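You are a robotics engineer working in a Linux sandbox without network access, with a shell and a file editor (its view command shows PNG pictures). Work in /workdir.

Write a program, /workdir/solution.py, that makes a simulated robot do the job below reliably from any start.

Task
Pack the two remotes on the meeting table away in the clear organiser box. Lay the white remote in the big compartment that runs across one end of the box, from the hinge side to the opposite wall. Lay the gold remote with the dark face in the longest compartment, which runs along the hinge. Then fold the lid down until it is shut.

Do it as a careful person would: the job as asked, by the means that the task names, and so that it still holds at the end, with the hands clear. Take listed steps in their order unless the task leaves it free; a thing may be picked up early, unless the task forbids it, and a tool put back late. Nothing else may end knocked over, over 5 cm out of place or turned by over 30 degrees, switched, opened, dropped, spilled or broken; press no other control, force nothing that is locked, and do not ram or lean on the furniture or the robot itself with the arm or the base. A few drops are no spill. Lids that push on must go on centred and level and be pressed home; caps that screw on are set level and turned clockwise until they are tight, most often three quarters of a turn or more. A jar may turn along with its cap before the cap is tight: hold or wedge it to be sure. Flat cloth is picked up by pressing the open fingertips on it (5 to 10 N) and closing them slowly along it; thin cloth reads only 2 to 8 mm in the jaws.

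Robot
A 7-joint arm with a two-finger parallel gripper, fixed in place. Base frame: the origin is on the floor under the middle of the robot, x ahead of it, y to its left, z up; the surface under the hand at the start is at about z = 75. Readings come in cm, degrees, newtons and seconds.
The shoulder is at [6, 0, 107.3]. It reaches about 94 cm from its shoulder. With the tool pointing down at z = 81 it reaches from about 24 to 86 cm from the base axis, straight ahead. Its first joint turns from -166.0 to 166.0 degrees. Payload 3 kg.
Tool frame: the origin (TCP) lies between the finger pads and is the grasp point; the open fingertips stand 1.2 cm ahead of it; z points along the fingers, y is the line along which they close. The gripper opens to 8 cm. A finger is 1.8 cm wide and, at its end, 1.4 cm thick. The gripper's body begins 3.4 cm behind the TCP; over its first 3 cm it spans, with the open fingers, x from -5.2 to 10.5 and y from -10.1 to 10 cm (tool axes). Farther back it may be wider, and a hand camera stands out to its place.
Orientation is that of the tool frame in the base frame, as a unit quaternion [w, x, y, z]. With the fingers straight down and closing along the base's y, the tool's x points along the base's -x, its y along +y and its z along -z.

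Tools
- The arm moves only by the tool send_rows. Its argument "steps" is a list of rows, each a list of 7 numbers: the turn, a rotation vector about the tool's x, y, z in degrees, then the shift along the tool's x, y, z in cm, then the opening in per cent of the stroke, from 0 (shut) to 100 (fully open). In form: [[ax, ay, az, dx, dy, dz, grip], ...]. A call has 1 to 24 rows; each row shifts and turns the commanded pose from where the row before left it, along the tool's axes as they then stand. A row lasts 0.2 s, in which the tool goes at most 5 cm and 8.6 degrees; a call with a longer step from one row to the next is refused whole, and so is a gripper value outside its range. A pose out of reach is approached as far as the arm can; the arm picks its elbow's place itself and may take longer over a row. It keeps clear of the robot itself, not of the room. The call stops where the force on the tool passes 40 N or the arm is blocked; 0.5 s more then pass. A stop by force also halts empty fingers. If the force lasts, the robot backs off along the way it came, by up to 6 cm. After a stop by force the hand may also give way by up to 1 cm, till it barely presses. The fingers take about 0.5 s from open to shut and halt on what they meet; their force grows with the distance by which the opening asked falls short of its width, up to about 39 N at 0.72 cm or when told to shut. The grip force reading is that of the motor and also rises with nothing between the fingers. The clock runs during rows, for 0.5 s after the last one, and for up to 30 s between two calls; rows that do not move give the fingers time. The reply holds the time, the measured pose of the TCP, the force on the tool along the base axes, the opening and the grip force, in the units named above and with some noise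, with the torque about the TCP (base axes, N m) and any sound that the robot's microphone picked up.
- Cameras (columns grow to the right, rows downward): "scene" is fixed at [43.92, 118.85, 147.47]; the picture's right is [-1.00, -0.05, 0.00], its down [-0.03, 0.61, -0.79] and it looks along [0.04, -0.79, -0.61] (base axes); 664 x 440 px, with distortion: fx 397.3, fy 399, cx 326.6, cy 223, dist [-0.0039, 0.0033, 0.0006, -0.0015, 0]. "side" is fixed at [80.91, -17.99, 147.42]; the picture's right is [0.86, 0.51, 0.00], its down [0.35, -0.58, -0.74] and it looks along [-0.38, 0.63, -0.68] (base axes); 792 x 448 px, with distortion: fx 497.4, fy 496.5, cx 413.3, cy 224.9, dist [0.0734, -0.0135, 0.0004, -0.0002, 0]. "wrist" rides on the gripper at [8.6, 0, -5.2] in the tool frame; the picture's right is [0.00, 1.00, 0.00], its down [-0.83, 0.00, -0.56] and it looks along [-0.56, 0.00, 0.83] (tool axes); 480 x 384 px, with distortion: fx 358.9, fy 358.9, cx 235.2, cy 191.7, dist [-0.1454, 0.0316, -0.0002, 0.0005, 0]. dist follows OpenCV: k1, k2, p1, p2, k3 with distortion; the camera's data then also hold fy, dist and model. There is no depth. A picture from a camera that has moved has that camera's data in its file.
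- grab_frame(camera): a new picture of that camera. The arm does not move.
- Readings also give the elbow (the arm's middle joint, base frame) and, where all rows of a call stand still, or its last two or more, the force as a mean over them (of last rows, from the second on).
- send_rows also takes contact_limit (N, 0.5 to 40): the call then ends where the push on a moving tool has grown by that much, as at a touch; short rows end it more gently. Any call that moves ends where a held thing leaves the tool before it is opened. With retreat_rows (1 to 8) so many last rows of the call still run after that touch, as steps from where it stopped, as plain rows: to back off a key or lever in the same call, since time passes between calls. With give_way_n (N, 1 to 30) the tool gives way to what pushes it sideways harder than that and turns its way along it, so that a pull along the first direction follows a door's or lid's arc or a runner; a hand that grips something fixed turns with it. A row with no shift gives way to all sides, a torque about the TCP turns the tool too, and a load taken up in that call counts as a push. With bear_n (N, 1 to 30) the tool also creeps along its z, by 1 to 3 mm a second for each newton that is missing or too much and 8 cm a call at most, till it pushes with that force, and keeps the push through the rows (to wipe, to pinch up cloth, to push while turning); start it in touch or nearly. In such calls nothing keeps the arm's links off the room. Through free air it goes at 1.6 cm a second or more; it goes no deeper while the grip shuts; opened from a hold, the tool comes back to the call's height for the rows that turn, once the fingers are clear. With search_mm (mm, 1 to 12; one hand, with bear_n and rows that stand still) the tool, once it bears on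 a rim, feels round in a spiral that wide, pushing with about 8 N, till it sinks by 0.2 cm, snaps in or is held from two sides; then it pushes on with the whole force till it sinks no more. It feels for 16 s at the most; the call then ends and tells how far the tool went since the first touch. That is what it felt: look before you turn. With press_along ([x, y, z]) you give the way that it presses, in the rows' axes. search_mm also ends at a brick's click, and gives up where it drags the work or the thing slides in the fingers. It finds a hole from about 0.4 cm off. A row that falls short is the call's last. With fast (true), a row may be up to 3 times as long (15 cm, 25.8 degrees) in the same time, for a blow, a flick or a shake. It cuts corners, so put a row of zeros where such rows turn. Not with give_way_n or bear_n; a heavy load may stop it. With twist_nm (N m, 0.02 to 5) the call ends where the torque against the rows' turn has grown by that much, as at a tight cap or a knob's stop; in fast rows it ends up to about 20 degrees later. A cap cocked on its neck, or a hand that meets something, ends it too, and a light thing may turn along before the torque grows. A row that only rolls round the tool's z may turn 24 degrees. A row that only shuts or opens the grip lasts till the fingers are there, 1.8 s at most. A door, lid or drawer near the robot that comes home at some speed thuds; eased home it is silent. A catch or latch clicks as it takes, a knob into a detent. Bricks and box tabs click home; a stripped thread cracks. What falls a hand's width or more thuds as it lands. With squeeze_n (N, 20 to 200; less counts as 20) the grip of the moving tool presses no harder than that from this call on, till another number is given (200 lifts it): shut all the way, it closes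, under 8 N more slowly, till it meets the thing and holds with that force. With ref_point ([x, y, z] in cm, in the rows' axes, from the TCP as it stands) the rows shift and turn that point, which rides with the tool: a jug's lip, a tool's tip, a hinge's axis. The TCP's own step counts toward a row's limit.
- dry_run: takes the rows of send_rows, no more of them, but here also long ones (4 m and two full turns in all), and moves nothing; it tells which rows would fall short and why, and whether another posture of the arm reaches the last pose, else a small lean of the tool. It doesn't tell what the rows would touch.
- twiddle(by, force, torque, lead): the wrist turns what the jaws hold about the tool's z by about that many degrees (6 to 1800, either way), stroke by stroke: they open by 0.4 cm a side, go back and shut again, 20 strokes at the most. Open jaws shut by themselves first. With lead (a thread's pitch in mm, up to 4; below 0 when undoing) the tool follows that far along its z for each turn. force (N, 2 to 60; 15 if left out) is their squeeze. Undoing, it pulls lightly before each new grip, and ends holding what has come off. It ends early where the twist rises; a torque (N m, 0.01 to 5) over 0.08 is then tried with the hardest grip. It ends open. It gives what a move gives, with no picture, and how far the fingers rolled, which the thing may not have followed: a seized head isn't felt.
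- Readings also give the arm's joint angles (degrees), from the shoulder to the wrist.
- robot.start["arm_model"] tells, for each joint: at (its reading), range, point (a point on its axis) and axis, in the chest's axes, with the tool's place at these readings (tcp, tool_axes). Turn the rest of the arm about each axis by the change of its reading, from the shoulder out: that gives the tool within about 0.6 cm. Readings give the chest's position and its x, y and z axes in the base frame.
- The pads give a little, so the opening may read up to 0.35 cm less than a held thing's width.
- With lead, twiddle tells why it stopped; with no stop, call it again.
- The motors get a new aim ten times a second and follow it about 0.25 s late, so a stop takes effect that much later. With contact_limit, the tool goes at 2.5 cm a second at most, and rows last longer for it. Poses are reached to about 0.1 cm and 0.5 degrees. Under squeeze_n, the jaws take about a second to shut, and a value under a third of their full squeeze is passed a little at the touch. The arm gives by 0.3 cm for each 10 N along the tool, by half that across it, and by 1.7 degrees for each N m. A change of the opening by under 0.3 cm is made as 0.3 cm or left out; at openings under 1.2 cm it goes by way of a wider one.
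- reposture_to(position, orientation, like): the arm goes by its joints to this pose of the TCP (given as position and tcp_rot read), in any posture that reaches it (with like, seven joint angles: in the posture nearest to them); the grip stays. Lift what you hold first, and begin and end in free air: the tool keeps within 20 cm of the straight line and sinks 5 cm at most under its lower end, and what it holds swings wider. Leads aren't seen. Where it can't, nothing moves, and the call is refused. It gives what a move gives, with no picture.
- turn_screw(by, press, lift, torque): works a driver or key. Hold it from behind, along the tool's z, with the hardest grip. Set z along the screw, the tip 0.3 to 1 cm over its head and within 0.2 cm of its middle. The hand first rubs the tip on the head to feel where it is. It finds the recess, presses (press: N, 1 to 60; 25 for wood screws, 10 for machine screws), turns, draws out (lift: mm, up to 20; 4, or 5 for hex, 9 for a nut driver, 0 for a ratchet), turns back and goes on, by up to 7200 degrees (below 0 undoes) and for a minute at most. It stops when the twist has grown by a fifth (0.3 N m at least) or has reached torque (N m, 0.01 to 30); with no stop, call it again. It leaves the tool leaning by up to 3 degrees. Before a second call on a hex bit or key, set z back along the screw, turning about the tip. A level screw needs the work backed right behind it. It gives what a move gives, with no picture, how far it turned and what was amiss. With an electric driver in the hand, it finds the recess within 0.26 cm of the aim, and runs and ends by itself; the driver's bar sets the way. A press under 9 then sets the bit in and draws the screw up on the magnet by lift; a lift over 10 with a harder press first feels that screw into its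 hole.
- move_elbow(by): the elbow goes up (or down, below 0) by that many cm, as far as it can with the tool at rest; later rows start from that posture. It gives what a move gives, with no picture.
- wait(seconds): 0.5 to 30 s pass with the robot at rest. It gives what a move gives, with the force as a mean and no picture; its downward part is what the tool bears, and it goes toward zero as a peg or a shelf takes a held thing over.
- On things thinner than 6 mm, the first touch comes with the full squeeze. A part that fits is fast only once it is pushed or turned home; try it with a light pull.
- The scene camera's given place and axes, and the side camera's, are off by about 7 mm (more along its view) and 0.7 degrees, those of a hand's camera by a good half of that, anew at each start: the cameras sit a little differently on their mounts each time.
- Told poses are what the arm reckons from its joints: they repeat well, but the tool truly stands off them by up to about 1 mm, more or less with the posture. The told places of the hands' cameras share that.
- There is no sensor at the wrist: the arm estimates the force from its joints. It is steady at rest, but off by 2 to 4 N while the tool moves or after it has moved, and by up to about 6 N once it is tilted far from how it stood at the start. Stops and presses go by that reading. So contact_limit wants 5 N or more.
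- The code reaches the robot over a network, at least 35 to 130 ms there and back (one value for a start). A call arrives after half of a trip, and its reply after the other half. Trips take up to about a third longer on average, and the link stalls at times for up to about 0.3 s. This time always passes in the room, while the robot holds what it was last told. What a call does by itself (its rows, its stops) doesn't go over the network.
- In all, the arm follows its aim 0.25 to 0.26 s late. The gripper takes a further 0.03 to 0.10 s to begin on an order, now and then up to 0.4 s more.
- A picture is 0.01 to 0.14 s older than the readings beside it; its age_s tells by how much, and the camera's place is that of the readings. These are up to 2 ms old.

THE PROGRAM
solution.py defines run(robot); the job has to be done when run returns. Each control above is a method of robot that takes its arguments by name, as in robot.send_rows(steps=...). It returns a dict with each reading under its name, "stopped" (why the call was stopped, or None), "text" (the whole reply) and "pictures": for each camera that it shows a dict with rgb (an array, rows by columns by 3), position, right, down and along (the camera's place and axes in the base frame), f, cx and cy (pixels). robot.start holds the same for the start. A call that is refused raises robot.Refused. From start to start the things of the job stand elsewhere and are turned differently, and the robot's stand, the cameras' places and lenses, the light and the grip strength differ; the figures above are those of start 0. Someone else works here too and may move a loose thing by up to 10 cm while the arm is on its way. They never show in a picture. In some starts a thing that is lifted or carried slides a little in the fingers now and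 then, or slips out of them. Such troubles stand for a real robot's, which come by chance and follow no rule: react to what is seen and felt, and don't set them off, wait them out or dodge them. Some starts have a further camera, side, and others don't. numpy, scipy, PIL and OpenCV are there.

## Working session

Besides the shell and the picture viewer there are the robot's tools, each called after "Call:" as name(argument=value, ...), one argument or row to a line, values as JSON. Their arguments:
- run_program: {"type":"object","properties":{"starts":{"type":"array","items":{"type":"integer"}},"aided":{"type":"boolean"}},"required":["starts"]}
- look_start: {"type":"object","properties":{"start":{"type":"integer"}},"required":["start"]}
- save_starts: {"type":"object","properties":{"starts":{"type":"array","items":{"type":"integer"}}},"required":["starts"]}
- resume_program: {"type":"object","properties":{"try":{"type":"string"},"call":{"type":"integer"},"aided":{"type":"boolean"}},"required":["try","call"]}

Start 0 reads:
t: 0.0
position: [49.1, 12.94, 114.75]
tcp_rot: [0.0, -0.001, 1.0, 0.0]
ft_force: [0.0, 0.0, 0.0]
moment: [0.0, 0.0, 0.0]
grip_width: 8.0
gripper_force: 0.1
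joint angles: [15.1, -19.6, 1.5, 128.1, 0.5, 71.5, 16.2]
elbow: [3.2, -0.5, 139.81]
chest position: [0.02, 0.0, 107.29]
chest axes: [[1.0, 0.0, 0.0], [0.0, 1.0, 0.0], [0.0, 0.0, 1.0]]
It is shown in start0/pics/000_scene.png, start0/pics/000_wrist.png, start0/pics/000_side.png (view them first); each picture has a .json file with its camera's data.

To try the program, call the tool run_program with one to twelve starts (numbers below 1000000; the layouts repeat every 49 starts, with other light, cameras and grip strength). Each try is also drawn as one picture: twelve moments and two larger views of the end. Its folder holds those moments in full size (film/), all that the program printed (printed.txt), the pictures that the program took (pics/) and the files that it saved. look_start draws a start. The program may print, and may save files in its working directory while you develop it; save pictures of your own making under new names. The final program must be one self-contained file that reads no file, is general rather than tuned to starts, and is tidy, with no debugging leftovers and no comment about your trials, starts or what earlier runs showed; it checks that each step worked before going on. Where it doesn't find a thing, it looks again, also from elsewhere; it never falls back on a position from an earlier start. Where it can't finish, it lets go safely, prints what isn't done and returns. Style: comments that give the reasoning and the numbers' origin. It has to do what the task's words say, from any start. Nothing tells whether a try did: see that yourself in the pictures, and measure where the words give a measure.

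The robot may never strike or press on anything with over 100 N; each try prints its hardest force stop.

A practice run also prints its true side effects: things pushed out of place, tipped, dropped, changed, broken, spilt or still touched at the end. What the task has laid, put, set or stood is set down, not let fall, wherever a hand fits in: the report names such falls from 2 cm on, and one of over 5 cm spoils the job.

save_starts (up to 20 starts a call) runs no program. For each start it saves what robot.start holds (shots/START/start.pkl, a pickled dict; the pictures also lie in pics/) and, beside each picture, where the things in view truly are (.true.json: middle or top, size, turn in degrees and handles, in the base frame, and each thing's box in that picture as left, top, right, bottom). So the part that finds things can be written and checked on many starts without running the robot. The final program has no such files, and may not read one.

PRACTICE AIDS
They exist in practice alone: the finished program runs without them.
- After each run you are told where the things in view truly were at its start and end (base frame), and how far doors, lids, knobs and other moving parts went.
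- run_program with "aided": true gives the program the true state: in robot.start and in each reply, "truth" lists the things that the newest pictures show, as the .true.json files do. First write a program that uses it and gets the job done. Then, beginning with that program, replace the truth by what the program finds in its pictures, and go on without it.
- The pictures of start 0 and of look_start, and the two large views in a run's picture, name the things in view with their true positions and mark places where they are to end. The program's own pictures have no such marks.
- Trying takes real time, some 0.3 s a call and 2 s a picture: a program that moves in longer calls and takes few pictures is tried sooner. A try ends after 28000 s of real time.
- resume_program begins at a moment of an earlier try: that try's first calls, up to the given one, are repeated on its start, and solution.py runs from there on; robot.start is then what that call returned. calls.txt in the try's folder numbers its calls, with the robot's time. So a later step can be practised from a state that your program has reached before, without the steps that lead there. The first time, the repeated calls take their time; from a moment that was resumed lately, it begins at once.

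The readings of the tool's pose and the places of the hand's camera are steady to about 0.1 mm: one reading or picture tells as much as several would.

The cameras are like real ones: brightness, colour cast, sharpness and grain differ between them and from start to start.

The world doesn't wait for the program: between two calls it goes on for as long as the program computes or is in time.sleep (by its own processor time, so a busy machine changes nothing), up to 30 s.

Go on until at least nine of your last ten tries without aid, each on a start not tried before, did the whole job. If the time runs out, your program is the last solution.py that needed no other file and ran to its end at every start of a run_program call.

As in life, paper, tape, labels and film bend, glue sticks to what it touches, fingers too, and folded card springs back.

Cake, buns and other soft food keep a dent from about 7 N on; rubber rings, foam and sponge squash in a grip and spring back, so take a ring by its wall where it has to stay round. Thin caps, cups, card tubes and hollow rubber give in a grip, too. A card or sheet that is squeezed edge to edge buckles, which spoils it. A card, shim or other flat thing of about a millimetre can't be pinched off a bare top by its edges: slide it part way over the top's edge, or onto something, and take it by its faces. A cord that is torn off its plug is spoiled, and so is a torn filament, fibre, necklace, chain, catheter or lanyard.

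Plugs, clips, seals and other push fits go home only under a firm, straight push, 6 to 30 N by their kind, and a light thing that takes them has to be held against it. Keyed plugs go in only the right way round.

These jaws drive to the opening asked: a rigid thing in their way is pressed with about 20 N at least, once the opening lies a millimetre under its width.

```bash
cd /workdir; ls -laR . | head -50; cat start0/pics/*.json; nproc; python3 -V; pip list 2>/dev/null
```

```text
.:
total 16
drwxr-xr-x  4 agent agent 4096 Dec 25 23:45 .
drwxr-xr-x 22 root  root  4096 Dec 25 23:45 ..
drwxr-xr-x  2 agent agent 4096 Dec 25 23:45 pics
drwxr-xr-x  3 agent agent 4096 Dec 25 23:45 start0

./pics:
total 8
drwxr-xr-x 2 agent agent 4096 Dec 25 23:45 .
drwxr-xr-x 4 agent agent 4096 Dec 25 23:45 ..

./start0:
total 12
drwxr-xr-x 3 agent agent 4096 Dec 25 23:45 .
drwxr-xr-x 4 agent agent 4096 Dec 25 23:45 ..
drwxr-xr-x 2 agent agent 4096 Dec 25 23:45 pics

./start0/pics:
total 1156
drwxr-xr-x 2 agent agent   4096 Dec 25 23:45 .
drwxr-xr-x 3 agent agent   4096 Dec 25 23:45 ..
-rw-r--r-- 1 agent agent    275 Jan  1  1970 000_scene.json
-rw-r--r-- 1 agent agent 333422 Jan  1  1970 000_scene.png
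-rw-r--r-- 1 agent agent    275 Jan  1  1970 000_side.json
-rw-r--r-- 1 agent agent 550114 Jan  1  1970 000_side.png
-rw-r--r-- 1 agent agent    273 Jan  1  1970 000_wrist.json
-rw-r--r-- 1 agent agent 270733 Jan  1  1970 000_wrist.png
{"position": [43.92, 118.85, 147.47], "right": [-0.9987, -0.0519, 0.0], "down": [-0.0318, 0.6117, -0.7904], "along": [0.041, -0.7894, -0.6126], "f": 397.3, "cx": 326.6, "cy": 223.0, "fy": 399.0, "dist": [-0.0039, 0.0033, 0.0006, -0.0015, 0], "model": "radial", "age_s": 0.13}{"position": [80.91, -17.99, 147.42], "right": [0.8586, 0.5126, 0.0], "down": [0.3468, -0.5809, -0.7364], "along": [-0.3775, 0.6323, -0.6766], "f": 497.4, "cx": 413.3, "cy": 224.9, "fy": 496.5, "dist": [0.0734, -0.0135, 0.0004, -0.0002, 0], "model": "radial", "age_s": 0.126}{"position": [40.49, 12.88, 119.87], "right": [0.0009, 1.0, 0.0001], "down": [0.8281, -0.0007, 0.5607], "along": [0.5607, -0.0005, -0.8281], "f": 358.9, "cx": 235.2, "cy": 191.7, "fy": 358.9, "dist": [-0.1454, 0.0316, -0.0002, 0.0005, 0], "model": "radial", "age_s": 0.115}2
Python 3.13.15
```

View /workdir/start0/pics/000_scene.png

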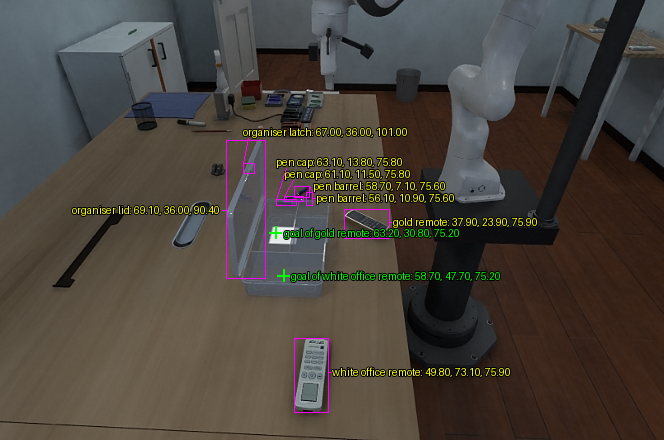

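View /workdir/start0/pics/000_wrist.png

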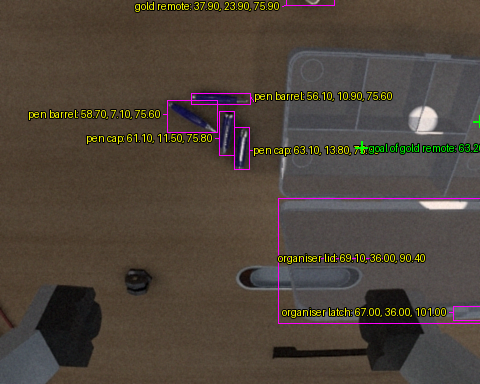

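View /workdir/start0/pics/000_side.png

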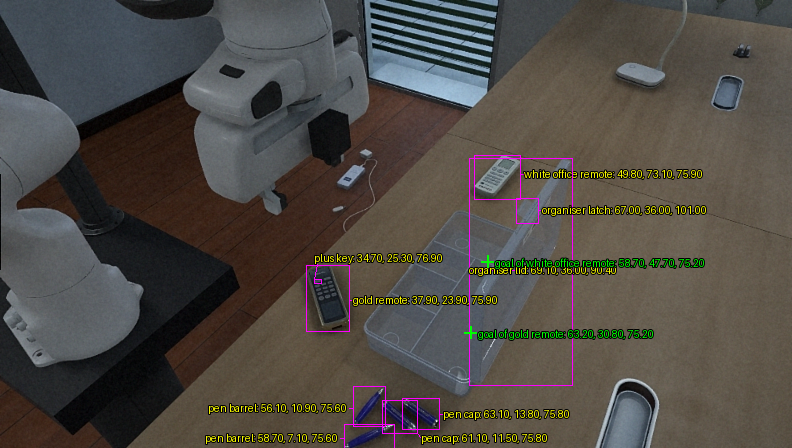

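Call:
save_starts(
  starts=[0,1,2,3,4,5,6,7,8,9,10,11,12,13,14,15,16,17,18,19],
)

```text
shots/0: start.pkl, pics/000_scene.true.json, pics/000_wrist.true.json, pics/000_side.true.json
shots/1: start.pkl, pics/000_scene.true.json, pics/000_wrist.true.json, pics/000_side.true.json
shots/2: start.pkl, pics/000_scene.true.json, pics/000_wrist.true.json, pics/000_side.true.json
shots/3: start.pkl, pics/000_scene.true.json, pics/000_wrist.true.json, pics/000_side.true.json
shots/4: start.pkl, pics/000_scene.true.json, pics/000_wrist.true.json, pics/000_side.true.json
shots/5: start.pkl, pics/000_scene.true.json, pics/000_wrist.true.json, pics/000_side.true.json
shots/6: start.pkl, pics/000_scene.true.json, pics/000_wrist.true.json, pics/000_side.true.json
shots/7: start.pkl, pics/000_scene.true.json, pics/000_wrist.true.json, pics/000_side.true.json
shots/8: start.pkl, pics/000_scene.true.json, pics/000_wrist.true.json, pics/000_side.true.json
shots/9: start.pkl, pics/000_scene.true.json, pics/000_wrist.true.json, pics/000_side.true.json
shots/10: start.pkl, pics/000_scene.true.json, pics/000_wrist.true.json, pics/000_side.true.json
shots/11: start.pkl, pics/000_scene.true.json, pics/000_wrist.true.json, pics/000_side.true.json
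shots/12: start.pkl, pics/000_scene.true.json, pics/000_wrist.true.json, pics/000_side.true.json
shots/13: start.pkl, pics/000_scene.true.json, pics/000_wrist.true.json, pics/000_side.true.json
shots/14: start.pkl, pics/000_scene.true.json, pics/000_wrist.true.json, pics/000_side.true.json
shots/15: start.pkl, pics/000_scene.true.json, pics/000_wrist.true.json, pics/000_side.true.json
shots/16: start.pkl, pics/000_scene.true.json, pics/000_wrist.true.json, pics/000_side.true.json
shots/17: start.pkl, pics/000_scene.true.json, pics/000_wrist.true.json, pics/000_side.true.json
shots/18: start.pkl, pics/000_scene.true.json, pics/000_wrist.true.json, pics/000_side.true.json
shots/19: start.pkl, pics/000_scene.true.json, pics/000_wrist.true.json, pics/000_side.true.json
```

```bash
cd /workdir; ls -R shots/0; cat shots/0/pics/000_scene.true.json; echo; python3 -c "
import pickle
d=pickle.load(open('shots/0/start.pkl','rb'))
for k,v in d.items():
    if k=='pictures':
        for c,p in v.items(): print(c,{a:(b if a!='rgb' else b.shape) for a,b in p.items()})
    else: print(k,v)
"
```

```text
shots/0:
pics
start.pkl

shots/0/pics:
000_scene.json
000_scene.png
000_scene.true.json
000_side.json
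000_side.png
000_side.true.json
000_wrist.json
000_wrist.png
000_wrist.true.json
{"time_s": 0.0, "things": [{"name": "white office remote", "centre": [49.8, 73.1, 75.9], "size": [4.9, 15.0, 1.8], "yaw": -2.0, "tilt": 0, "foot_top_z": [75.0, 76.8], "box": [294, 338, 328, 412]}, {"name": "organiser's left compartment", "top": [58.7, 47.7, 75.2], "size": [10.0, 18.5], "yaw": -90.0}, {"name": "gold remote", "centre": [37.9, 23.9, 75.9], "size": [4.7, 13.7, 1.8], "yaw": -128.0, "tilt": 0, "foot_top_z": [75.0, 76.8], "box": [344, 209, 389, 238]}, {"name": "organiser's long back compartment", "top": [63.2, 30.8, 75.2], "size": [23.1, 9.6], "yaw": -90.0}, {"name": "organiser lid", "centre": [69.1, 36.0, 90.4], "handles": [[67.6, 32.6, 100.4]], "moves": "turns", "axis": [0.0, 1.0, 0.0], "pivot": [68.8, 36.0, 80.3], "now": 86.0, "shut_open": [0.0, 191.0], "box": [226, 140, 265, 278]}, {"name": "organiser latch", "centre": [67.0, 36.0, 101.0], "handles": [[66.4, 36.0, 101.3]], "moves": "turns", "axis": [0.0, 1.0, 0.0], "pivot": [68.0, 36.0, 100.6], "now": 26.0, "shut_open": [0.0, 80.0], "box": [243, 163, 254, 173]}, {"name": "pen barrel", "centre": [56.1, 10.9, 75.6], "size": [1.2, 1.2, 7.6], "yaw": 176.0, "tilt": 90, "foot_top_z": [75.0, 76.2], "box": [306, 192, 312, 205]}, {"name": "pen barrel", "centre": [58.7, 7.1, 75.6], "size": [1.2, 1.2, 7.6], "yaw": 146.0, "tilt": 90, "foot_top_z": [75.0, 76.2], "box": [294, 186, 309, 197]}, {"name": "pen cap", "centre": [61.1, 11.5, 75.8], "size": [1.4, 1.6, 6.2], "yaw": 81.0, "tilt": 90, "foot_top_z": [75.0, 76.6], "box": [284, 196, 303, 201]}, {"name": "pen cap", "centre": [63.1, 13.8, 75.8], "size": [1.4, 1.6, 6.2], "yaw": -96.0, "tilt": 90, "foot_top_z": [75.0, 76.6], "box": [276, 199, 296, 205]}, {"name": "plus key", "centre": [34.7,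 25.3, 76.9], "handles": [[34.7, 25.3, 77.0]], "moves": "slides", "axis": [0.0, 0.0, -1.0], "now": -0.0, "shut_open": [0.0, 0.1]}]}
stopped None
text t: 0.0
position: [49.1, 12.94, 114.75]
tcp_rot: [0.0, -0.001, 1.0, 0.0]
ft_force: [0.0, 0.0, 0.0]
moment: [0.0, 0.0, 0.0]
grip_width: 8.0
gripper_force: 0.1
joint angles: [15.1, -19.6, 1.5, 128.1, 0.5, 71.5, 16.2]
elbow: [3.2, -0.5, 139.81]
chest position: [0.02, 0.0, 107.29]
chest axes: [[1.0, 0.0, 0.0], [0.0, 1.0, 0.0], [0.0, 0.0, 1.0]]
t 0.0
position [49.1, 12.94, 114.75]
tcp_rot [0.0, -0.001, 1.0, 0.0]
ft_force [0.0, 0.0, 0.0]
moment [0.0, 0.0, 0.0]
grip_width 8.0
gripper_force 0.1
joint angles [15.1, -19.6, 1.5, 128.1, 0.5, 71.5, 16.2]
elbow [3.2, -0.5, 139.81]
chest position [0.02, 0.0, 107.29]
chest axes [[1.0, 0.0, 0.0], [0.0, 1.0, 0.0], [0.0, 0.0, 1.0]]
scene {'position': array([ 43.92, 118.85, 147.47]), 'right': array([-0.9987, -0.0519,  0.    ]), 'down': array([-0.0318,  0.6117, -0.7904]), 'along': array([ 0.041 , -0.7894, -0.6126]), 'f': 397.3, 'cx': 326.6, 'cy': 223.0, 'fy': 399.0, 'dist': array([-0.0039,  0.0033,  0.0006, -0.0015,  0.    ]), 'model': 'radial', 'age_s': 0.13, 'rgb': (440, 664, 3)}
wrist {'position': array([ 40.49,  12.88, 119.87]), 'right': array([9.e-04, 1.e+00, 1.e-04]), 'down': array([ 8.281e-01, -7.000e-04,  5.607e-01]), 'along': array([ 5.607e-01, -5.000e-04, -8.281e-01]), 'f': 358.9, 'cx': 235.2, 'cy': 191.7, 'fy': 358.9, 'dist': array([-0.1454,  0.0316, -0.0002,  0.0005,  0.    ]), 'model': 'radial', 'age_s': 0.115, 'rgb': (384, 480, 3)}
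side {'position': array([ 80.91, -17.99, 147.42]), 'right': array([0.8586, 0.5126, 0.    ]), 'down': array([ 0.3468, -0.5809, -0.7364]), 'along': array([-0.3775,  0.6323, -0.6766]), 'f': 497.4, 'cx': 413.3, 'cy': 224.9, 'fy': 496.5, 'dist': array([ 0.0734, -0.0135,  0.0004, -0.0002,  0.    ]), 'model': 'radial', 'age_s': 0.126, 'rgb': (448, 792, 3)}
arm_model {'at': [15.06, -19.6, 1.46, 128.15, 0.51, 71.48, 16.2], 'range': [[-164.0, 164.0], [-99.0, 99.0], [-164.0, 164.0], [6.0, 174.0], [-164.0, 164.0], [-33.0, 179.0], [-209.0, 119.0]], 'point': [[6.0, 0.0, 0.0], [6.0, 0.0, 0.0], [-4.24, -2.75, 29.77], [3.21, -0.53, 32.54], [40.66, 10.47, 28.14], [40.66, 10.47, 28.14], [49.1, 12.93, 17.44]], 'axis': [[0.0, 0.0, 1.0], [-0.2598, 0.9657, 0.0], [-0.324, -0.0872, 0.942], [-0.2828, 0.9591, -0.0085], [0.9101, 0.2655, -0.3181], [-0.2801, 0.96, -0.0001], [-0.0004, -0.0002, -1.0]], 'slides': [False, False, False, False, False, False, False], 'tcp': [49.1, 12.93, 7.44], 'tool_axes': [[-1.0, -0.0011, 0.0004], [-0.0011, 1.0, -0.0002], [-0.0004, -0.0002, -1.0]]}
```

Call:
save_starts(
  starts=[20,21,22,23,24,25,26,27,28,29,30,31,32,33,34,35,36,37,38,39],
)

```text
shots/20: start.pkl, pics/000_scene.true.json, pics/000_wrist.true.json, pics/000_side.true.json
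shots/21: start.pkl, pics/000_scene.true.json, pics/000_wrist.true.json, pics/000_side.true.json
shots/22: start.pkl, pics/000_scene.true.json, pics/000_wrist.true.json, pics/000_side.true.json
shots/23: start.pkl, pics/000_scene.true.json, pics/000_wrist.true.json, pics/000_side.true.json
shots/24: start.pkl, pics/000_scene.true.json, pics/000_wrist.true.json, pics/000_side.true.json
shots/25: start.pkl, pics/000_scene.true.json, pics/000_wrist.true.json, pics/000_side.true.json
shots/26: start.pkl, pics/000_scene.true.json, pics/000_wrist.true.json, pics/000_side.true.json
shots/27: start.pkl, pics/000_scene.true.json, pics/000_wrist.true.json, pics/000_side.true.json
shots/28: start.pkl, pics/000_scene.true.json, pics/000_wrist.true.json, pics/000_side.true.json
shots/29: start.pkl, pics/000_scene.true.json, pics/000_wrist.true.json, pics/000_side.true.json
shots/30: start.pkl, pics/000_scene.true.json, pics/000_wrist.true.json, pics/000_side.true.json
shots/31: start.pkl, pics/000_scene.true.json, pics/000_wrist.true.json, pics/000_side.true.json
shots/32: start.pkl, pics/000_scene.true.json, pics/000_wrist.true.json, pics/000_side.true.json
shots/33: start.pkl, pics/000_scene.true.json, pics/000_wrist.true.json, pics/000_side.true.json
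shots/34: start.pkl, pics/000_scene.true.json, pics/000_wrist.true.json, pics/000_side.true.json
shots/35: start.pkl, pics/000_scene.true.json, pics/000_wrist.true.json, pics/000_side.true.json
shots/36: start.pkl, pics/000_scene.true.json, pics/000_wrist.true.json, pics/000_side.true.json
shots/37: start.pkl, pics/000_scene.true.json, pics/000_wrist.true.json, pics/000_side.true.json
shots/38: start.pkl, pics/000_scene.true.json, pics/000_wrist.true.json, pics/000_side.true.json
shots/39: start.pkl, pics/000_scene.true.json, pics/000_wrist.true.json, pics/000_side.true.json
```

Call:
save_starts(
  starts=[40,41,42,43,44,45,46,47,48,49,50,51,52,53,54,55,56,57,58,59],
)

```text
shots/40: start.pkl, pics/000_scene.true.json, pics/000_wrist.true.json, pics/000_side.true.json
shots/41: start.pkl, pics/000_scene.true.json, pics/000_wrist.true.json, pics/000_side.true.json
shots/42: start.pkl, pics/000_scene.true.json, pics/000_wrist.true.json, pics/000_side.true.json
shots/43: start.pkl, pics/000_scene.true.json, pics/000_wrist.true.json, pics/000_side.true.json
shots/44: start.pkl, pics/000_scene.true.json, pics/000_wrist.true.json, pics/000_side.true.json
shots/45: start.pkl, pics/000_scene.true.json, pics/000_wrist.true.json, pics/000_side.true.json
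shots/46: start.pkl, pics/000_scene.true.json, pics/000_wrist.true.json, pics/000_side.true.json
shots/47: start.pkl, pics/000_scene.true.json, pics/000_wrist.true.json, pics/000_side.true.json
shots/48: start.pkl, pics/000_scene.true.json, pics/000_wrist.true.json, pics/000_side.true.json
shots/49: start.pkl, pics/000_scene.true.json, pics/000_wrist.true.json, pics/000_side.true.json
shots/50: start.pkl, pics/000_scene.true.json, pics/000_wrist.true.json, pics/000_side.true.json
shots/51: start.pkl, pics/000_scene.true.json, pics/000_wrist.true.json, pics/000_side.true.json
shots/52: start.pkl, pics/000_scene.true.json, pics/000_wrist.true.json, pics/000_side.true.json
shots/53: start.pkl, pics/000_scene.true.json, pics/000_wrist.true.json, pics/000_side.true.json
shots/54: start.pkl, pics/000_scene.true.json, pics/000_wrist.true.json, pics/000_side.true.json
shots/55: start.pkl, pics/000_scene.true.json, pics/000_wrist.true.json, pics/000_side.true.json
shots/56: start.pkl, pics/000_scene.true.json, pics/000_wrist.true.json, pics/000_side.true.json
shots/57: start.pkl, pics/000_scene.true.json, pics/000_wrist.true.json, pics/000_side.true.json
shots/58: start.pkl, pics/000_scene.true.json, pics/000_wrist.true.json, pics/000_side.true.json
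shots/59: start.pkl, pics/000_scene.true.json, pics/000_wrist.true.json, pics/000_side.true.json
```

```bash
cd /workdir; mkdir -p dev; cat > dev/tab.py <<'E'
import json,glob,pickle,os
import numpy as np
def truth(s):
    T={}
    for f in glob.glob(f'/workdir/shots/{s}/pics/*.true.json'):
        for t in json.load(open(f))['things']:
            T.setdefault(t['name'],t)
    return T
if __name__=='__main__':
  for s in range(60):
    T=truth(s); d=pickle.load(open(f'/workdir/shots/{s}/start.pkl','rb'))
    g=lambda n,*k:[T[n].get(x) for x in k] if n in T else None
    print(s,'W',g('white office remote','centre','yaw','size'),'G',g('gold remote','centre','yaw','size'),'\n   L',g("organiser's left compartment",'top','yaw','size'),'B',g("organiser's long back compartment",'top','size'),'lid',g('organiser lid','pivot','now'),'latch',g('organiser latch','now'),'\n   ',d['position'],d['chest position'],list(d['pictures']), [k for k in T if k not in('white office remote','gold remote',"organiser's left compartment","organiser's long back compartment",'organiser lid','organiser latch')])
E
python3 dev/tab.py
```

```text
0 W [[49.8, 73.1, 75.9], -2.0, [4.9, 15.0, 1.8]] G [[37.9, 23.9, 75.9], -128.0, [4.7, 13.7, 1.8]] 
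   L [[58.7, 47.7, 75.2], -90.0, [10.0, 18.5]] B [[63.2, 30.8, 75.2], [23.1, 9.6]] lid [[68.8, 36.0, 80.3], 86.0] latch [26.0] 
    [49.1, 12.94, 114.75] [0.02, 0.0, 107.29] ['scene', 'wrist', 'side'] ['pen barrel', 'pen cap', 'plus key']
1 W [[59.6, 62.1, 75.9], 132.0, [4.9, 15.0, 1.8]] G [[39.6, 8.7, 75.9], -66.0, [4.7, 13.7, 1.8]] 
   L [[58.7, 42.7, 75.2], -90.0, [10.0, 18.5]] B [[63.2, 25.8, 75.2], [23.1, 9.6]] lid [[68.8, 31.0, 80.3], 86.0] latch None 
    [43.7, -3.0, 120.93] [-0.02, -0.01, 107.31] ['scene', 'wrist', 'side'] []
2 W [[62.4, 63.9, 75.9], 102.0, [4.9, 15.0, 1.8]] G [[37.1, 12.2, 75.9], -60.0, [4.7, 13.7, 1.8]] 
   L [[58.7, 42.7, 75.2], -90.0, [10.0, 18.5]] B [[63.2, 25.8, 75.2], [23.1, 9.6]] lid [[68.8, 31.0, 80.3], 86.0] latch None 
    [24.49, 50.32, 117.12] [0.01, -0.0, 107.3] ['scene', 'wrist', 'side'] []
3 W [[62.6, 61.6, 75.9], 95.0, [4.9, 15.0, 1.8]] G [[34.9, 55.9, 75.9], -25.0, [4.7, 13.7, 1.8]] 
   L [[58.7, 47.7, 75.2], -90.0, [10.0, 18.5]] B [[63.2, 30.8, 75.2], [23.1, 9.6]] lid [[68.8, 36.0, 80.3], 86.0] latch [26.0] 
    [46.63, 27.9, 116.99] [-0.0, 0.01, 107.31] ['scene', 'wrist', 'side'] ['organiser box']
4 W [[52.9, 66.3, 75.9], 135.0, [4.9, 15.0, 1.8]] G [[38.3, 46.4, 75.9], 112.0, [4.7, 13.7, 1.8]] 
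   L [[58.7, 42.7, 75.2], -90.0, [10.0, 18.5]] B [[63.2, 25.8, 75.2], [23.1, 9.6]] lid [[68.8, 31.0, 80.3], 86.0] latch [26.0] 
    [53.25, -1.94, 122.25] [0.0, -0.01, 107.32] ['scene', 'wrist', 'side'] []
5 W [[44.0, 60.0, 75.9], -14.0, [4.9, 15.0, 1.8]] G [[46.1, 36.2, 75.9], -31.0, [4.7, 13.7, 1.8]] 
   L [[63.7, 42.7, 75.2], -90.0, [10.0, 18.5]] B [[68.2, 25.8, 75.2], [23.1, 9.6]] lid [[73.8, 31.0, 80.3], 86.0] latch [26.0] 
    [38.87, 27.22, 119.98] [0.02, 0.01, 107.3] ['scene', 'wrist', 'side'] ['minus key', 'plus key', 'timer key', 'mode key', 'fan key', 'power key']
6 W [[37.5, 69.3, 75.9], -101.0, [4.9, 15.0, 1.8]] G [[34.8, 36.0, 75.9], -178.0, [4.7, 13.7, 1.8]] 
   L [[53.7, 37.7, 75.2], -90.0, [10.0, 18.5]] B [[58.2, 20.8, 75.2], [23.1, 9.6]] lid [[63.8, 26.0, 80.3], 86.0] latch [26.0] 
    [36.9, 37.71, 122.7] [0.0, 0.02, 107.29] ['scene', 'wrist', 'side'] []
7 W [[62.2, 67.4, 75.9], 126.0, [4.9, 15.0, 1.8]] G [[33.4, 15.6, 75.9], -143.0, [4.7, 13.7, 1.8]] 
   L [[53.7, 47.7, 75.2], -90.0, [10.0, 18.5]] B [[58.2, 30.8, 75.2], [23.1, 9.6]] lid [[63.8, 36.0, 80.3], 86.0] latch [26.0] 
    [45.04, 25.59, 115.31] [-0.01, 0.01, 107.3] ['scene', 'wrist', 'side'] ['organiser box', 'minus key', 'plus key', 'pen barrel', 'pen cap']
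8 W [[49.0, 72.7, 75.9], -76.0, [4.9, 15.0, 1.8]] G [[30.8, 7.8, 75.9], -71.0, [4.7, 13.7, 1.8]] 
   L [[53.7, 42.7, 75.2], -90.0, [10.0, 18.5]] B [[58.2, 25.8, 75.2], [23.1, 9.6]] lid [[63.8, 31.0, 80.3], 86.0] latch None 
    [15.86, 43.08, 118.68] [0.01, -0.03, 107.31] ['scene', 'wrist', 'side'] []
9 W [[42.8, 68.9, 75.9], -101.0, [4.9, 15.0, 1.8]] G [[26.2, 37.1, 75.9], -81.0, [4.7, 13.7, 1.8]] 
   L [[46.7, 43.5, 75.2], -45.0, [10.0, 18.5]] B [[61.7, 34.7, 75.2], [23.1, 9.6]] lid [[62.1, 42.3, 80.3], 86.0] latch [26.0] 
    [30.45, 29.62, 117.19] [0.02, -0.01, 107.32] ['scene', 'wrist', 'side'] ['power key', 'turbo key', 'light key', 'fan key', 'lock key', 'sleep key', 'quiet key', 'mode key', 'clean key', 'swing key']
10 W [[50.4, 63.5, 75.9], 153.0, [4.9, 15.0, 1.8]] G [[40.3, 45.5, 75.9], 139.0, [4.7, 13.7, 1.8]] 
   L [[58.7, 42.7, 75.2], -90.0, [10.0, 18.5]] B [[63.2, 25.8, 75.2], [23.1, 9.6]] lid [[68.8, 31.0, 80.3], 86.0] latch [26.0] 
    [38.66, 3.07, 113.85] [0.02, -0.02, 107.29] ['scene', 'wrist', 'side'] ['pen barrel', 'pen cap']
11 W [[55.6, 61.1, 75.9], 23.0, [4.9, 15.0, 1.8]] G [[46.1, 22.3, 75.9], -128.0, [4.7, 13.7, 1.8]] 
   L [[60.8, 29.3, 75.2], -45.0, [10.0, 18.5]] B [[75.9, 20.5, 75.2], [23.1, 9.6]] lid [[76.2, 28.2, 80.3], 86.0] latch None 
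    [43.29, -9.44, 114.08] [-0.01, 0.02, 107.3] ['scene', 'wrist', 'side'] []
12 W [[20.3, 81.0, 75.9], -43.0, [4.9, 15.0, 1.8]] G [[22.8, 40.7, 75.9], -155.0, [4.7, 13.7, 1.8]] 
   L [[39.6, 50.5, 75.2], -45.0, [10.0, 18.5]] B [[54.7, 41.7, 75.2], [23.1, 9.6]] lid [[55.0, 49.3, 80.3], 86.0] latch [26.0] 
    [28.06, 48.48, 114.37] [-0.01, 0.0, 107.3] ['scene', 'wrist', 'side'] ['minus key', 'timer key', 'eco key', 'swing key', 'clean key', 'quiet key', 'mode key', 'sleep key', 'fan key', 'light key']
13 W [[53.8, 62.8, 75.9], 104.0, [4.9, 15.0, 1.8]] G [[35.6, 41.3, 75.9], -111.0, [4.7, 13.7, 1.8]] 
   L [[58.7, 37.7, 75.2], -90.0, [10.0, 18.5]] B [[63.2, 20.8, 75.2], [23.1, 9.6]] lid [[68.8, 26.0, 80.3], 86.0] latch None 
    [37.14, -9.17, 123.12] [-0.02, -0.01, 107.29] ['scene', 'wrist', 'side'] []
14 W [[45.9, 63.6, 75.9], -168.0, [4.9, 15.0, 1.8]] G [[40.7, 39.9, 75.9], 159.0, [4.7, 13.7, 1.8]] 
   L [[63.7, 37.7, 75.2], -90.0, [10.0, 18.5]] B [[68.2, 20.8, 75.2], [23.1, 9.6]] lid [[73.8, 26.0, 80.3], 86.0] latch [26.0] 
    [53.64, 15.0, 122.42] [0.01, -0.01, 107.3] ['scene', 'wrist', 'side'] []
15 W [[14.7, 74.5, 75.9], 6.0, [4.9, 15.0, 1.8]] G [[57.7, 27.7, 75.9], 90.0, [4.7, 13.7, 1.8]] 
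   L [[42.3, 53.7, 75.2], 0.0, [10.0, 18.5]] B [[59.2, 58.2, 75.2], [23.1, 9.6]] lid [[54.0, 63.8, 80.3], 86.0] latch None 
    [33.94, 20.57, 114.01] [-0.0, -0.0, 107.31] ['scene', 'wrist', 'side'] ['mode key', 'fan key', 'power key']
16 W [[77.8, 48.0, 75.9], -34.0, [4.9, 15.0, 1.8]] G [[41.0, 40.2, 75.9], -161.0, [4.7, 13.7, 1.8]] 
   L [[58.7, 47.7, 75.2], -90.0, [10.0, 18.5]] B [[63.2, 30.8, 75.2], [23.1, 9.6]] lid [[68.8, 36.0, 80.3], 86.0] latch [26.0] 
    [30.28, 44.43, 123.9] [0.03, -0.0, 107.29] ['scene', 'wrist', 'side'] []
17 W [[69.2, 58.8, 75.9], 76.0, [4.9, 15.0, 1.8]] G [[36.2, 18.4, 75.9], 4.0, [4.7, 13.7, 1.8]] 
   L [[58.7, 47.7, 75.2], -90.0, [10.0, 18.5]] B [[63.2, 30.8, 75.2], [23.1, 9.6]] lid [[68.8, 36.0, 80.3], 86.0] latch [26.0] 
    [47.11, 2.51, 120.89] [0.01, 0.01, 107.31] ['scene', 'wrist', 'side'] []
18 W [[46.3, 70.4, 75.9], 36.0, [4.9, 15.0, 1.8]] G [[39.1, 3.6, 75.9], 177.0, [4.7, 13.7, 1.8]] 
   L [[58.7, 37.7, 75.2], -90.0, [10.0, 18.5]] B [[63.2, 20.8, 75.2], [23.1, 9.6]] lid [[68.8, 26.0, 80.3], 86.0] latch [26.0] 
    [32.6, 23.37, 122.73] [0.01, 0.01, 107.28] ['scene', 'wrist', 'side'] []
19 W [[54.3, 74.5, 75.9], 126.0, [4.9, 15.0, 1.8]] G [[44.4, 28.6, 75.9], 3.0, [4.7, 13.7, 1.8]] 
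   L [[58.7, 42.7, 75.2], -90.0, [10.0, 18.5]] B [[63.2, 25.8, 75.2], [23.1, 9.6]] lid [[68.8, 31.0, 80.3], 86.0] latch [26.0] 
    [47.6, 12.9, 123.52] [-0.01, -0.0, 107.31] ['scene', 'wrist', 'side'] []
20 W [[70.9, 60.7, 75.9], -28.0, [4.9, 15.0, 1.8]] G [[39.8, 51.6, 75.9], -76.0, [4.7, 13.7, 1.8]] 
   L [[58.7, 42.7, 75.2], -90.0, [10.0, 18.5]] B [[63.2, 25.8, 75.2], [23.1, 9.6]] lid [[68.8, 31.0, 80.3], 86.0] latch None 
    [12.36, 41.03, 124.05] [-0.01, 0.0, 107.31] ['scene', 'wrist', 'side'] []
21 W [[57.3, 71.3, 75.9], -18.0, [4.9, 15.0, 1.8]] G [[37.9, 27.7, 75.9], 12.0, [4.7, 13.7, 1.8]] 
   L [[53.7, 42.7, 75.2], -90.0, [10.0, 18.5]] B [[58.2, 25.8, 75.2], [23.1, 9.6]] lid [[63.8, 31.0, 80.3], 86.0] latch None 
    [39.96, 9.32, 113.88] [-0.0, 0.0, 107.31] ['scene', 'wrist', 'side'] ['minus key', 'pen barrel', 'plus key', 'timer key', 'clean key', 'lock key', 'eco key', 'quiet key', 'light key', 'swing key', 'sleep key']
22 W [[37.1, 68.8, 75.9], -43.0, [4.9, 15.0, 1.8]] G [[40.1, 44.1, 75.9], -81.0, [4.7, 13.7, 1.8]] 
   L [[58.7, 42.7, 75.2], -90.0, [10.0, 18.5]] B [[63.2, 25.8, 75.2], [23.1, 9.6]] lid [[68.8, 31.0, 80.3], 86.0] latch None 
    [22.93, 46.49, 114.32] [-0.01, 0.01, 107.3] ['scene', 'wrist', 'side'] ['minus key', 'plus key', 'mode key', 'fan key', 'power key', 'lock key', 'clean key', 'timer key', 'light key', 'quiet key', 'eco key']
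23 W [[36.4, 54.4, 75.9], -135.0, [4.9, 15.0, 1.8]] G [[46.4, 9.2, 75.9], 33.0, [4.7, 13.7, 1.8]] 
   L [[60.8, 29.3, 75.2], -45.0, [10.0, 18.5]] B [[75.9, 20.5, 75.2], [23.1, 9.6]] lid [[76.2, 28.2, 80.3], 86.0] latch None 
    [25.82, 31.63, 121.23] [-0.01, -0.0, 107.3] ['scene', 'wrist', 'side'] []
24 W [[76.2, 46.8, 75.9], -17.0, [4.9, 15.0, 1.8]] G [[37.3, 45.0, 75.9], -89.0, [4.7, 13.7, 1.8]] 
   L [[58.7, 42.7, 75.2], -90.0, [10.0, 18.5]] B [[63.2, 25.8, 75.2], [23.1, 9.6]] lid [[68.8, 31.0, 80.3], 86.0] latch [26.0] 
    [44.07, 30.88, 114.56] [0.0, 0.01, 107.29] ['scene', 'wrist', 'side'] ['organiser box', 'power key', 'fan key', 'mode key', 'plus key', 'minus key']
25 W [[2.8, 69.7, 75.9], 140.0, [4.9, 15.0, 1.8]] G [[19.7, 27.8, 75.9], -153.0, [4.7, 13.7, 1.8]] 
   L [[14.8, 68.2, 75.2], -45.0, [10.0, 18.5]] B [[29.9, 59.4, 75.2], [23.1, 9.6]] lid [[30.2, 67.0, 80.3], 86.0] latch [26.0] 
    [17.04, 52.29, 122.85] [-0.01, 0.02, 107.3] ['scene', 'wrist', 'side'] []
26 W [[36.7, 65.7, 75.9], 59.0, [4.9, 15.0, 1.8]] G [[36.6, 35.4, 75.9], -24.0, [4.7, 13.7, 1.8]] 
   L [[53.7, 42.7, 75.2], -90.0, [10.0, 18.5]] B [[58.2, 25.8, 75.2], [23.1, 9.6]] lid [[63.8, 31.0, 80.3], 86.0] latch [26.0] 
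    [41.6, 9.87, 122.57] [-0.0, 0.01, 107.31] ['scene', 'wrist', 'side'] []
27 W [[93.8, 15.7, 75.9], 102.0, [4.9, 15.0, 1.8]] G [[49.2, -14.0, 75.9], -53.0, [4.7, 13.7, 1.8]] 
   L [[75.3, -14.9, 75.2], -135.0, [10.0, 18.5]] B [[66.5, -29.9, 75.2], [23.1, 9.6]] lid [[74.1, -30.3, 80.3], 86.0] latch None 
    [27.34, -32.87, 120.21] [0.01, -0.02, 107.31] ['scene', 'wrist', 'side'] []
28 W [[59.5, -41.7, 75.9], 164.0, [4.9, 15.0, 1.8]] G [[16.4, -30.5, 75.9], -156.0, [4.7, 13.7, 1.8]] 
   L [[37.7, -53.7, 75.2], 180.0, [10.0, 18.5]] B [[20.8, -58.2, 75.2], [23.1, 9.6]] lid [[26.0, -63.8, 80.3], 86.0] latch None 
    [46.75, -19.92, 124.48] [0.0, 0.0, 107.31] ['scene', 'wrist', 'side'] []
29 W [[38.3, 46.5, 75.9], -7.0, [4.9, 15.0, 1.8]] G [[34.7, 26.9, 75.9], 45.0, [4.7, 13.7, 1.8]] 
   L [[53.7, 42.7, 75.2], -90.0, [10.0, 18.5]] B [[58.2, 25.8, 75.2], [23.1, 9.6]] lid [[63.8, 31.0, 80.3], 86.0] latch None 
    [24.52, 46.25, 121.62] [-0.0, -0.0, 107.3] ['scene', 'wrist', 'side'] []
30 W [[44.2, 61.9, 75.9], -2.0, [4.9, 15.0, 1.8]] G [[37.9, 36.8, 75.9], 117.0, [4.7, 13.7, 1.8]] 
   L [[58.7, 42.7, 75.2], -90.0, [10.0, 18.5]] B [[63.2, 25.8, 75.2], [23.1, 9.6]] lid [[68.8, 31.0, 80.3], 86.0] latch [26.0] 
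    [52.38, 16.58, 115.59] [0.02, 0.01, 107.3] ['scene', 'wrist', 'side'] ['organiser box', 'pen barrel', 'pen cap']
31 W [[62.0, -46.5, 75.9], 179.0, [4.9, 15.0, 1.8]] G [[5.8, -34.8, 75.9], 88.0, [4.7, 13.7, 1.8]] 
   L [[37.7, -58.7, 75.2], 180.0, [10.0, 18.5]] B [[20.8, -63.2, 75.2], [23.1, 9.6]] lid [[26.0, -68.8, 80.3], 86.0] latch None 
    [-7.6, -44.07, 124.65] [-0.02, 0.0, 107.3] ['scene', 'wrist', 'side'] []
32 W [[41.0, 62.6, 75.9], -53.0, [4.9, 15.0, 1.8]] G [[40.6, 24.4, 75.9], -153.0, [4.7, 13.7, 1.8]] 
   L [[58.7, 37.7, 75.2], -90.0, [10.0, 18.5]] B [[63.2, 20.8, 75.2], [23.1, 9.6]] lid [[68.8, 26.0, 80.3], 86.0] latch [26.0] 
    [40.89, 25.19, 118.37] [-0.01, 0.02, 107.3] ['scene', 'wrist', 'side'] ['swing key', 'sleep key', 'eco key', 'quiet key', 'mode key', 'fan key', 'timer key', 'clean key', 'turbo key', 'light key']
33 W [[21.0, 77.1, 75.9], -71.0, [4.9, 15.0, 1.8]] G [[34.9, 32.2, 75.9], -150.0, [4.7, 13.7, 1.8]] 
   L [[42.3, 53.7, 75.2], 0.0, [10.0, 18.5]] B [[59.2, 58.2, 75.2], [23.1, 9.6]] lid [[54.0, 63.8, 80.3], 86.0] latch None 
    [18.43, 44.89, 123.61] [0.01, 0.0, 107.3] ['scene', 'wrist', 'side'] []
34 W [[30.9, 67.3, 75.9], -125.0, [4.9, 15.0, 1.8]] G [[59.6, 2.4, 75.9], 41.0, [4.7, 13.7, 1.8]] 
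   L [[46.7, 36.4, 75.2], -45.0, [10.0, 18.5]] B [[61.8, 27.6, 75.2], [23.1, 9.6]] lid [[62.1, 35.2, 80.3], 86.0] latch [26.0] 
    [41.83, 24.59, 124.19] [0.01, -0.01, 107.28] ['scene', 'wrist', 'side'] []
35 W [[52.6, 78.2, 75.9], 149.0, [4.9, 15.0, 1.8]] G [[37.4, 23.5, 75.9], -180.0, [4.7, 13.7, 1.8]] 
   L [[58.7, 47.7, 75.2], -90.0, [10.0, 18.5]] B [[63.2, 30.8, 75.2], [23.1, 9.6]] lid [[68.8, 36.0, 80.3], 86.0] latch [26.0] 
    [39.4, 21.91, 121.35] [-0.0, 0.0, 107.31] ['scene', 'wrist', 'side'] ['mode key', 'swing key', 'fan key', 'sleep key', 'eco key', 'power key', 'quiet key', 'turbo key', 'timer key', 'light key']
36 W [[81.8, 36.7, 75.9], -142.0, [4.9, 15.0, 1.8]] G [[43.0, 16.0, 75.9], -21.0, [4.7, 13.7, 1.8]] 
   L [[63.7, 37.7, 75.2], -90.0, [10.0, 18.5]] B [[68.2, 20.8, 75.2], [23.1, 9.6]] lid [[73.8, 26.0, 80.3], 86.0] latch [26.0] 
    [40.1, 8.78, 119.75] [0.01, 0.0, 107.3] ['scene', 'wrist', 'side'] ['minus key', 'plus key', 'clean key', 'timer key', 'lock key', 'quiet key', 'eco key', 'light key', 'sleep key', 'swing key']
37 W [[39.1, 40.5, 75.9], 68.0, [4.9, 15.0, 1.8]] G [[36.9, 20.5, 75.9], 162.0, [4.7, 13.7, 1.8]] 
   L [[58.7, 37.7, 75.2], -90.0, [10.0, 18.5]] B [[63.2, 20.8, 75.2], [23.1, 9.6]] lid [[68.8, 26.0, 80.3], 86.0] latch None 
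    [26.14, 46.75, 122.51] [0.0, 0.01, 107.3] ['scene', 'wrist', 'side'] []
38 W [[46.6, 66.6, 75.9], -168.0, [4.9, 15.0, 1.8]] G [[44.0, 21.2, 75.9], 149.0, [4.7, 13.7, 1.8]] 
   L [[63.7, 47.7, 75.2], -90.0, [10.0, 18.5]] B [[68.2, 30.8, 75.2], [23.1, 9.6]] lid [[73.8, 36.0, 80.3], 86.0] latch None 
    [32.56, 38.11, 124.01] [-0.01, 0.0, 107.3] ['scene', 'wrist', 'side'] []
39 W [[40.4, 73.3, 75.9], 180.0, [4.9, 15.0, 1.8]] G [[38.6, 12.1, 75.9], 177.0, [4.7, 13.7, 1.8]] 
   L [[58.7, 42.7, 75.2], -90.0, [10.0, 18.5]] B [[63.2, 25.8, 75.2], [23.1, 9.6]] lid [[68.8, 31.0, 80.3], 86.0] latch [26.0] 
    [33.44, 27.59, 120.61] [0.0, -0.0, 107.3] ['scene', 'wrist', 'side'] []
40 W [[37.7, 50.8, 75.9], -113.0, [4.9, 15.0, 1.8]] G [[34.2, 36.8, 75.9], -4.0, [4.7, 13.7, 1.8]] 
   L [[58.7, 42.7, 75.2], -90.0, [10.0, 18.5]] B [[63.2, 25.8, 75.2], [23.1, 9.6]] lid [[68.8, 31.0, 80.3], 86.0] latch [26.0] 
    [40.27, 27.1, 120.87] [-0.0, -0.01, 107.29] ['scene', 'wrist', 'side'] ['plus key', 'lock key']
41 W [[21.0, 69.8, 75.9], 106.0, [4.9, 15.0, 1.8]] G [[55.1, 13.5, 75.9], -151.0, [4.7, 13.7, 1.8]] 
   L [[53.7, 50.5, 75.2], -45.0, [10.0, 18.5]] B [[68.8, 41.8, 75.2], [23.1, 9.6]] lid [[69.1, 49.4, 80.3], 86.0] latch None 
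    [38.99, -1.78, 113.94] [-0.01, 0.0, 107.29] ['scene', 'wrist', 'side'] ['power key', 'fan key', 'plus key', 'mode key', 'minus key']
42 W [[8.7, 71.4, 75.9], 68.0, [4.9, 15.0, 1.8]] G [[57.2, 36.0, 75.9], -89.0, [4.7, 13.7, 1.8]] 
   L [[32.3, 53.7, 75.2], 0.0, [10.0, 18.5]] B [[49.2, 58.2, 75.2], [23.1, 9.6]] lid [[44.0, 63.8, 80.3], 86.0] latch None 
    [47.8, 9.08, 122.07] [0.0, -0.01, 107.31] ['scene', 'wrist', 'side'] []
43 W [[36.2, 51.9, 75.9], -61.0, [4.9, 15.0, 1.8]] G [[39.7, 36.5, 75.9], 31.0, [4.7, 13.7, 1.8]] 
   L [[58.7, 42.7, 75.2], -90.0, [10.0, 18.5]] B [[63.2, 25.8, 75.2], [23.1, 9.6]] lid [[68.8, 31.0, 80.3], 86.0] latch None 
    [19.14, 51.85, 114.05] [0.0, -0.0, 107.29] ['scene', 'wrist', 'side'] ['timer key', 'clean key', 'eco key', 'lock key', 'quiet key', 'swing key', 'light key', 'sleep key', 'mode key', 'turbo key', 'fan key']
44 W [[47.4, 69.0, 75.9], -12.0, [4.9, 15.0, 1.8]] G [[39.3, 51.3, 75.9], -167.0, [4.7, 13.7, 1.8]] 
   L [[58.7, 42.7, 75.2], -90.0, [10.0, 18.5]] B [[63.2, 25.8, 75.2], [23.1, 9.6]] lid [[68.8, 31.0, 80.3], 86.0] latch [26.0] 
    [35.69, 40.98, 121.75] [-0.01, -0.01, 107.3] ['scene', 'wrist', 'side'] []
45 W [[63.0, 60.3, 75.9], -118.0, [4.9, 15.0, 1.8]] G [[40.0, 15.0, 75.9], 104.0, [4.7, 13.7, 1.8]] 
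   L [[58.7, 47.7, 75.2], -90.0, [10.0, 18.5]] B [[63.2, 30.8, 75.2], [23.1, 9.6]] lid [[68.8, 36.0, 80.3], 86.0] latch None 
    [39.1, -5.71, 120.16] [0.0, 0.0, 107.32] ['scene', 'wrist', 'side'] []
46 W [[74.8, 41.5, 75.9], 169.0, [4.9, 15.0, 1.8]] G [[35.7, 13.1, 75.9], 35.0, [4.7, 13.7, 1.8]] 
   L [[58.7, 42.7, 75.2], -90.0, [10.0, 18.5]] B [[63.2, 25.8, 75.2], [23.1, 9.6]] lid [[68.8, 31.0, 80.3], 86.0] latch None 
    [22.28, 42.75, 124.54] [-0.0, -0.01, 107.3] ['scene', 'wrist', 'side'] []
47 W [[31.6, 61.1, 75.9], -116.0, [4.9, 15.0, 1.8]] G [[59.4, 2.3, 75.9], 97.0, [4.7, 13.7, 1.8]] 
   L [[53.8, 36.4, 75.2], -45.0, [10.0, 18.5]] B [[68.8, 27.6, 75.2], [23.1, 9.6]] lid [[69.1, 35.2, 80.3], 86.0] latch [26.0] 
    [48.42, 26.4, 113.72] [0.01, -0.0, 107.3] ['scene', 'wrist', 'side'] ['organiser box', 'power key', 'turbo key']
48 W [[40.3, 62.0, 75.9], 55.0, [4.9, 15.0, 1.8]] G [[33.1, 35.0, 75.9], -162.0, [4.7, 13.7, 1.8]] 
   L [[58.7, 47.7, 75.2], -90.0, [10.0, 18.5]] B [[63.2, 30.8, 75.2], [23.1, 9.6]] lid [[68.8, 36.0, 80.3], 86.0] latch None 
    [52.85, -4.54, 116.72] [-0.01, 0.01, 107.31] ['scene', 'wrist', 'side'] ['pen barrel', 'pen cap']
49 W [[49.8, 73.1, 75.9], -2.0, [4.9, 15.0, 1.8]] G [[37.9, 23.9, 75.9], -128.0, [4.7, 13.7, 1.8]] 
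   L [[58.7, 47.7, 75.2], -90.0, [10.0, 18.5]] B [[63.2, 30.8, 75.2], [23.1, 9.6]] lid [[68.8, 36.0, 80.3], 86.0] latch None 
    [11.88, 43.11, 115.3] [0.01, -0.0, 107.31] ['scene', 'wrist', 'side'] []
50 W [[59.6, 62.1, 75.9], 132.0, [4.9, 15.0, 1.8]] G [[39.6, 8.7, 75.9], -66.0, [4.7, 13.7, 1.8]] 
   L [[58.7, 42.7, 75.2], -90.0, [10.0, 18.5]] B [[63.2, 25.8, 75.2], [23.1, 9.6]] lid [[68.8, 31.0, 80.3], 86.0] latch [26.0] 
    [36.36, 39.44, 117.83] [0.01, -0.01, 107.3] ['scene', 'wrist', 'side'] []
51 W [[62.4, 63.9, 75.9], 102.0, [4.9, 15.0, 1.8]] G [[37.1, 12.2, 75.9], -60.0, [4.7, 13.7, 1.8]] 
   L [[58.7, 42.7, 75.2], -90.0, [10.0, 18.5]] B [[63.2, 25.8, 75.2], [23.1, 9.6]] lid [[68.8, 31.0, 80.3], 86.0] latch [26.0] 
    [29.11, 44.36, 115.53] [-0.01, 0.01, 107.3] ['scene', 'wrist', 'side'] []
52 W [[62.7, 61.6, 75.9], 95.0, [4.9, 15.0, 1.8]] G [[34.9, 55.8, 75.9], -25.0, [4.7, 13.7, 1.8]] 
   L [[58.7, 47.7, 75.2], -90.0, [10.0, 18.5]] B [[63.2, 30.8, 75.2], [23.1, 9.6]] lid [[68.8, 36.0, 80.3], 86.0] latch [26.0] 
    [41.03, 4.57, 115.75] [-0.01, 0.01, 107.29] ['scene', 'wrist', 'side'] ['pen barrel']
53 W [[52.9, 66.3, 75.9], 135.0, [4.9, 15.0, 1.8]] G [[38.4, 46.4, 75.9], 112.0, [4.7, 13.7, 1.8]] 
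   L [[58.7, 42.7, 75.2], -90.0, [10.0, 18.5]] B [[63.2, 25.8, 75.2], [23.1, 9.6]] lid [[68.8, 31.0, 80.3], 86.0] latch None 
    [26.29, 49.42, 116.86] [-0.02, 0.01, 107.3] ['scene', 'wrist', 'side'] ['power key', 'fan key', 'mode key', 'plus key', 'minus key']
54 W [[44.0, 60.0, 75.9], -14.0, [4.9, 15.0, 1.8]] G [[46.1, 36.2, 75.9], -31.0, [4.7, 13.7, 1.8]] 
   L [[63.7, 42.7, 75.2], -90.0, [10.0, 18.5]] B [[68.2, 25.8, 75.2], [23.1, 9.6]] lid [[73.8, 31.0, 80.3], 86.0] latch [26.0] 
    [50.17, 13.24, 121.81] [0.02, -0.01, 107.28] ['scene', 'wrist', 'side'] []
55 W [[37.5, 69.3, 75.9], -101.0, [4.9, 15.0, 1.8]] G [[34.8, 36.0, 75.9], -178.0, [4.7, 13.7, 1.8]] 
   L [[53.7, 37.7, 75.2], -90.0, [10.0, 18.5]] B [[58.2, 20.8, 75.2], [23.1, 9.6]] lid [[63.8, 26.0, 80.3], 86.0] latch None 
    [12.22, 36.86, 115.85] [0.02, -0.01, 107.3] ['scene', 'wrist', 'side'] ['power key', 'plus key']
56 W [[62.2, 67.4, 75.9], 126.0, [4.9, 15.0, 1.8]] G [[33.4, 15.6, 75.9], -143.0, [4.7, 13.7, 1.8]] 
   L [[53.7, 47.7, 75.2], -90.0, [10.0, 18.5]] B [[58.2, 30.8, 75.2], [23.1, 9.6]] lid [[63.8, 36.0, 80.3], 86.0] latch [26.0] 
    [30.9, 38.01, 121.86] [-0.0, -0.0, 107.31] ['scene', 'wrist', 'side'] []
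57 W [[49.0, 72.7, 75.9], -76.0, [4.9, 15.0, 1.8]] G [[30.8, 7.8, 75.9], -70.0, [4.7, 13.7, 1.8]] 
   L [[53.7, 42.7, 75.2], -90.0, [10.0, 18.5]] B [[58.2, 25.8, 75.2], [23.1, 9.6]] lid [[63.8, 31.0, 80.3], 86.0] latch [26.0] 
    [39.15, 36.58, 122.89] [-0.0, 0.0, 107.28] ['scene', 'wrist', 'side'] []
58 W [[42.8, 68.9, 75.9], -101.0, [4.9, 15.0, 1.8]] G [[26.2, 37.1, 75.9], -81.0, [4.7, 13.7, 1.8]] 
   L [[46.7, 43.5, 75.2], -45.0, [10.0, 18.5]] B [[61.7, 34.7, 75.2], [23.1, 9.6]] lid [[62.1, 42.3, 80.3], 86.0] latch None 
    [52.91, -3.13, 115.18] [0.02, -0.0, 107.3] ['scene', 'wrist', 'side'] []
59 W [[50.4, 63.5, 75.9], 153.0, [4.9, 15.0, 1.8]] G [[40.3, 45.5, 75.9], 139.0, [4.7, 13.7, 1.8]] 
   L [[58.7, 42.7, 75.2], -90.0, [10.0, 18.5]] B [[63.2, 25.8, 75.2], [23.1, 9.6]] lid [[68.8, 31.0, 80.3], 86.0] latch [26.0] 
    [33.71, 20.86, 114.56] [0.01, 0.0, 107.32] ['scene', 'wrist', 'side'] ['mode key']
```

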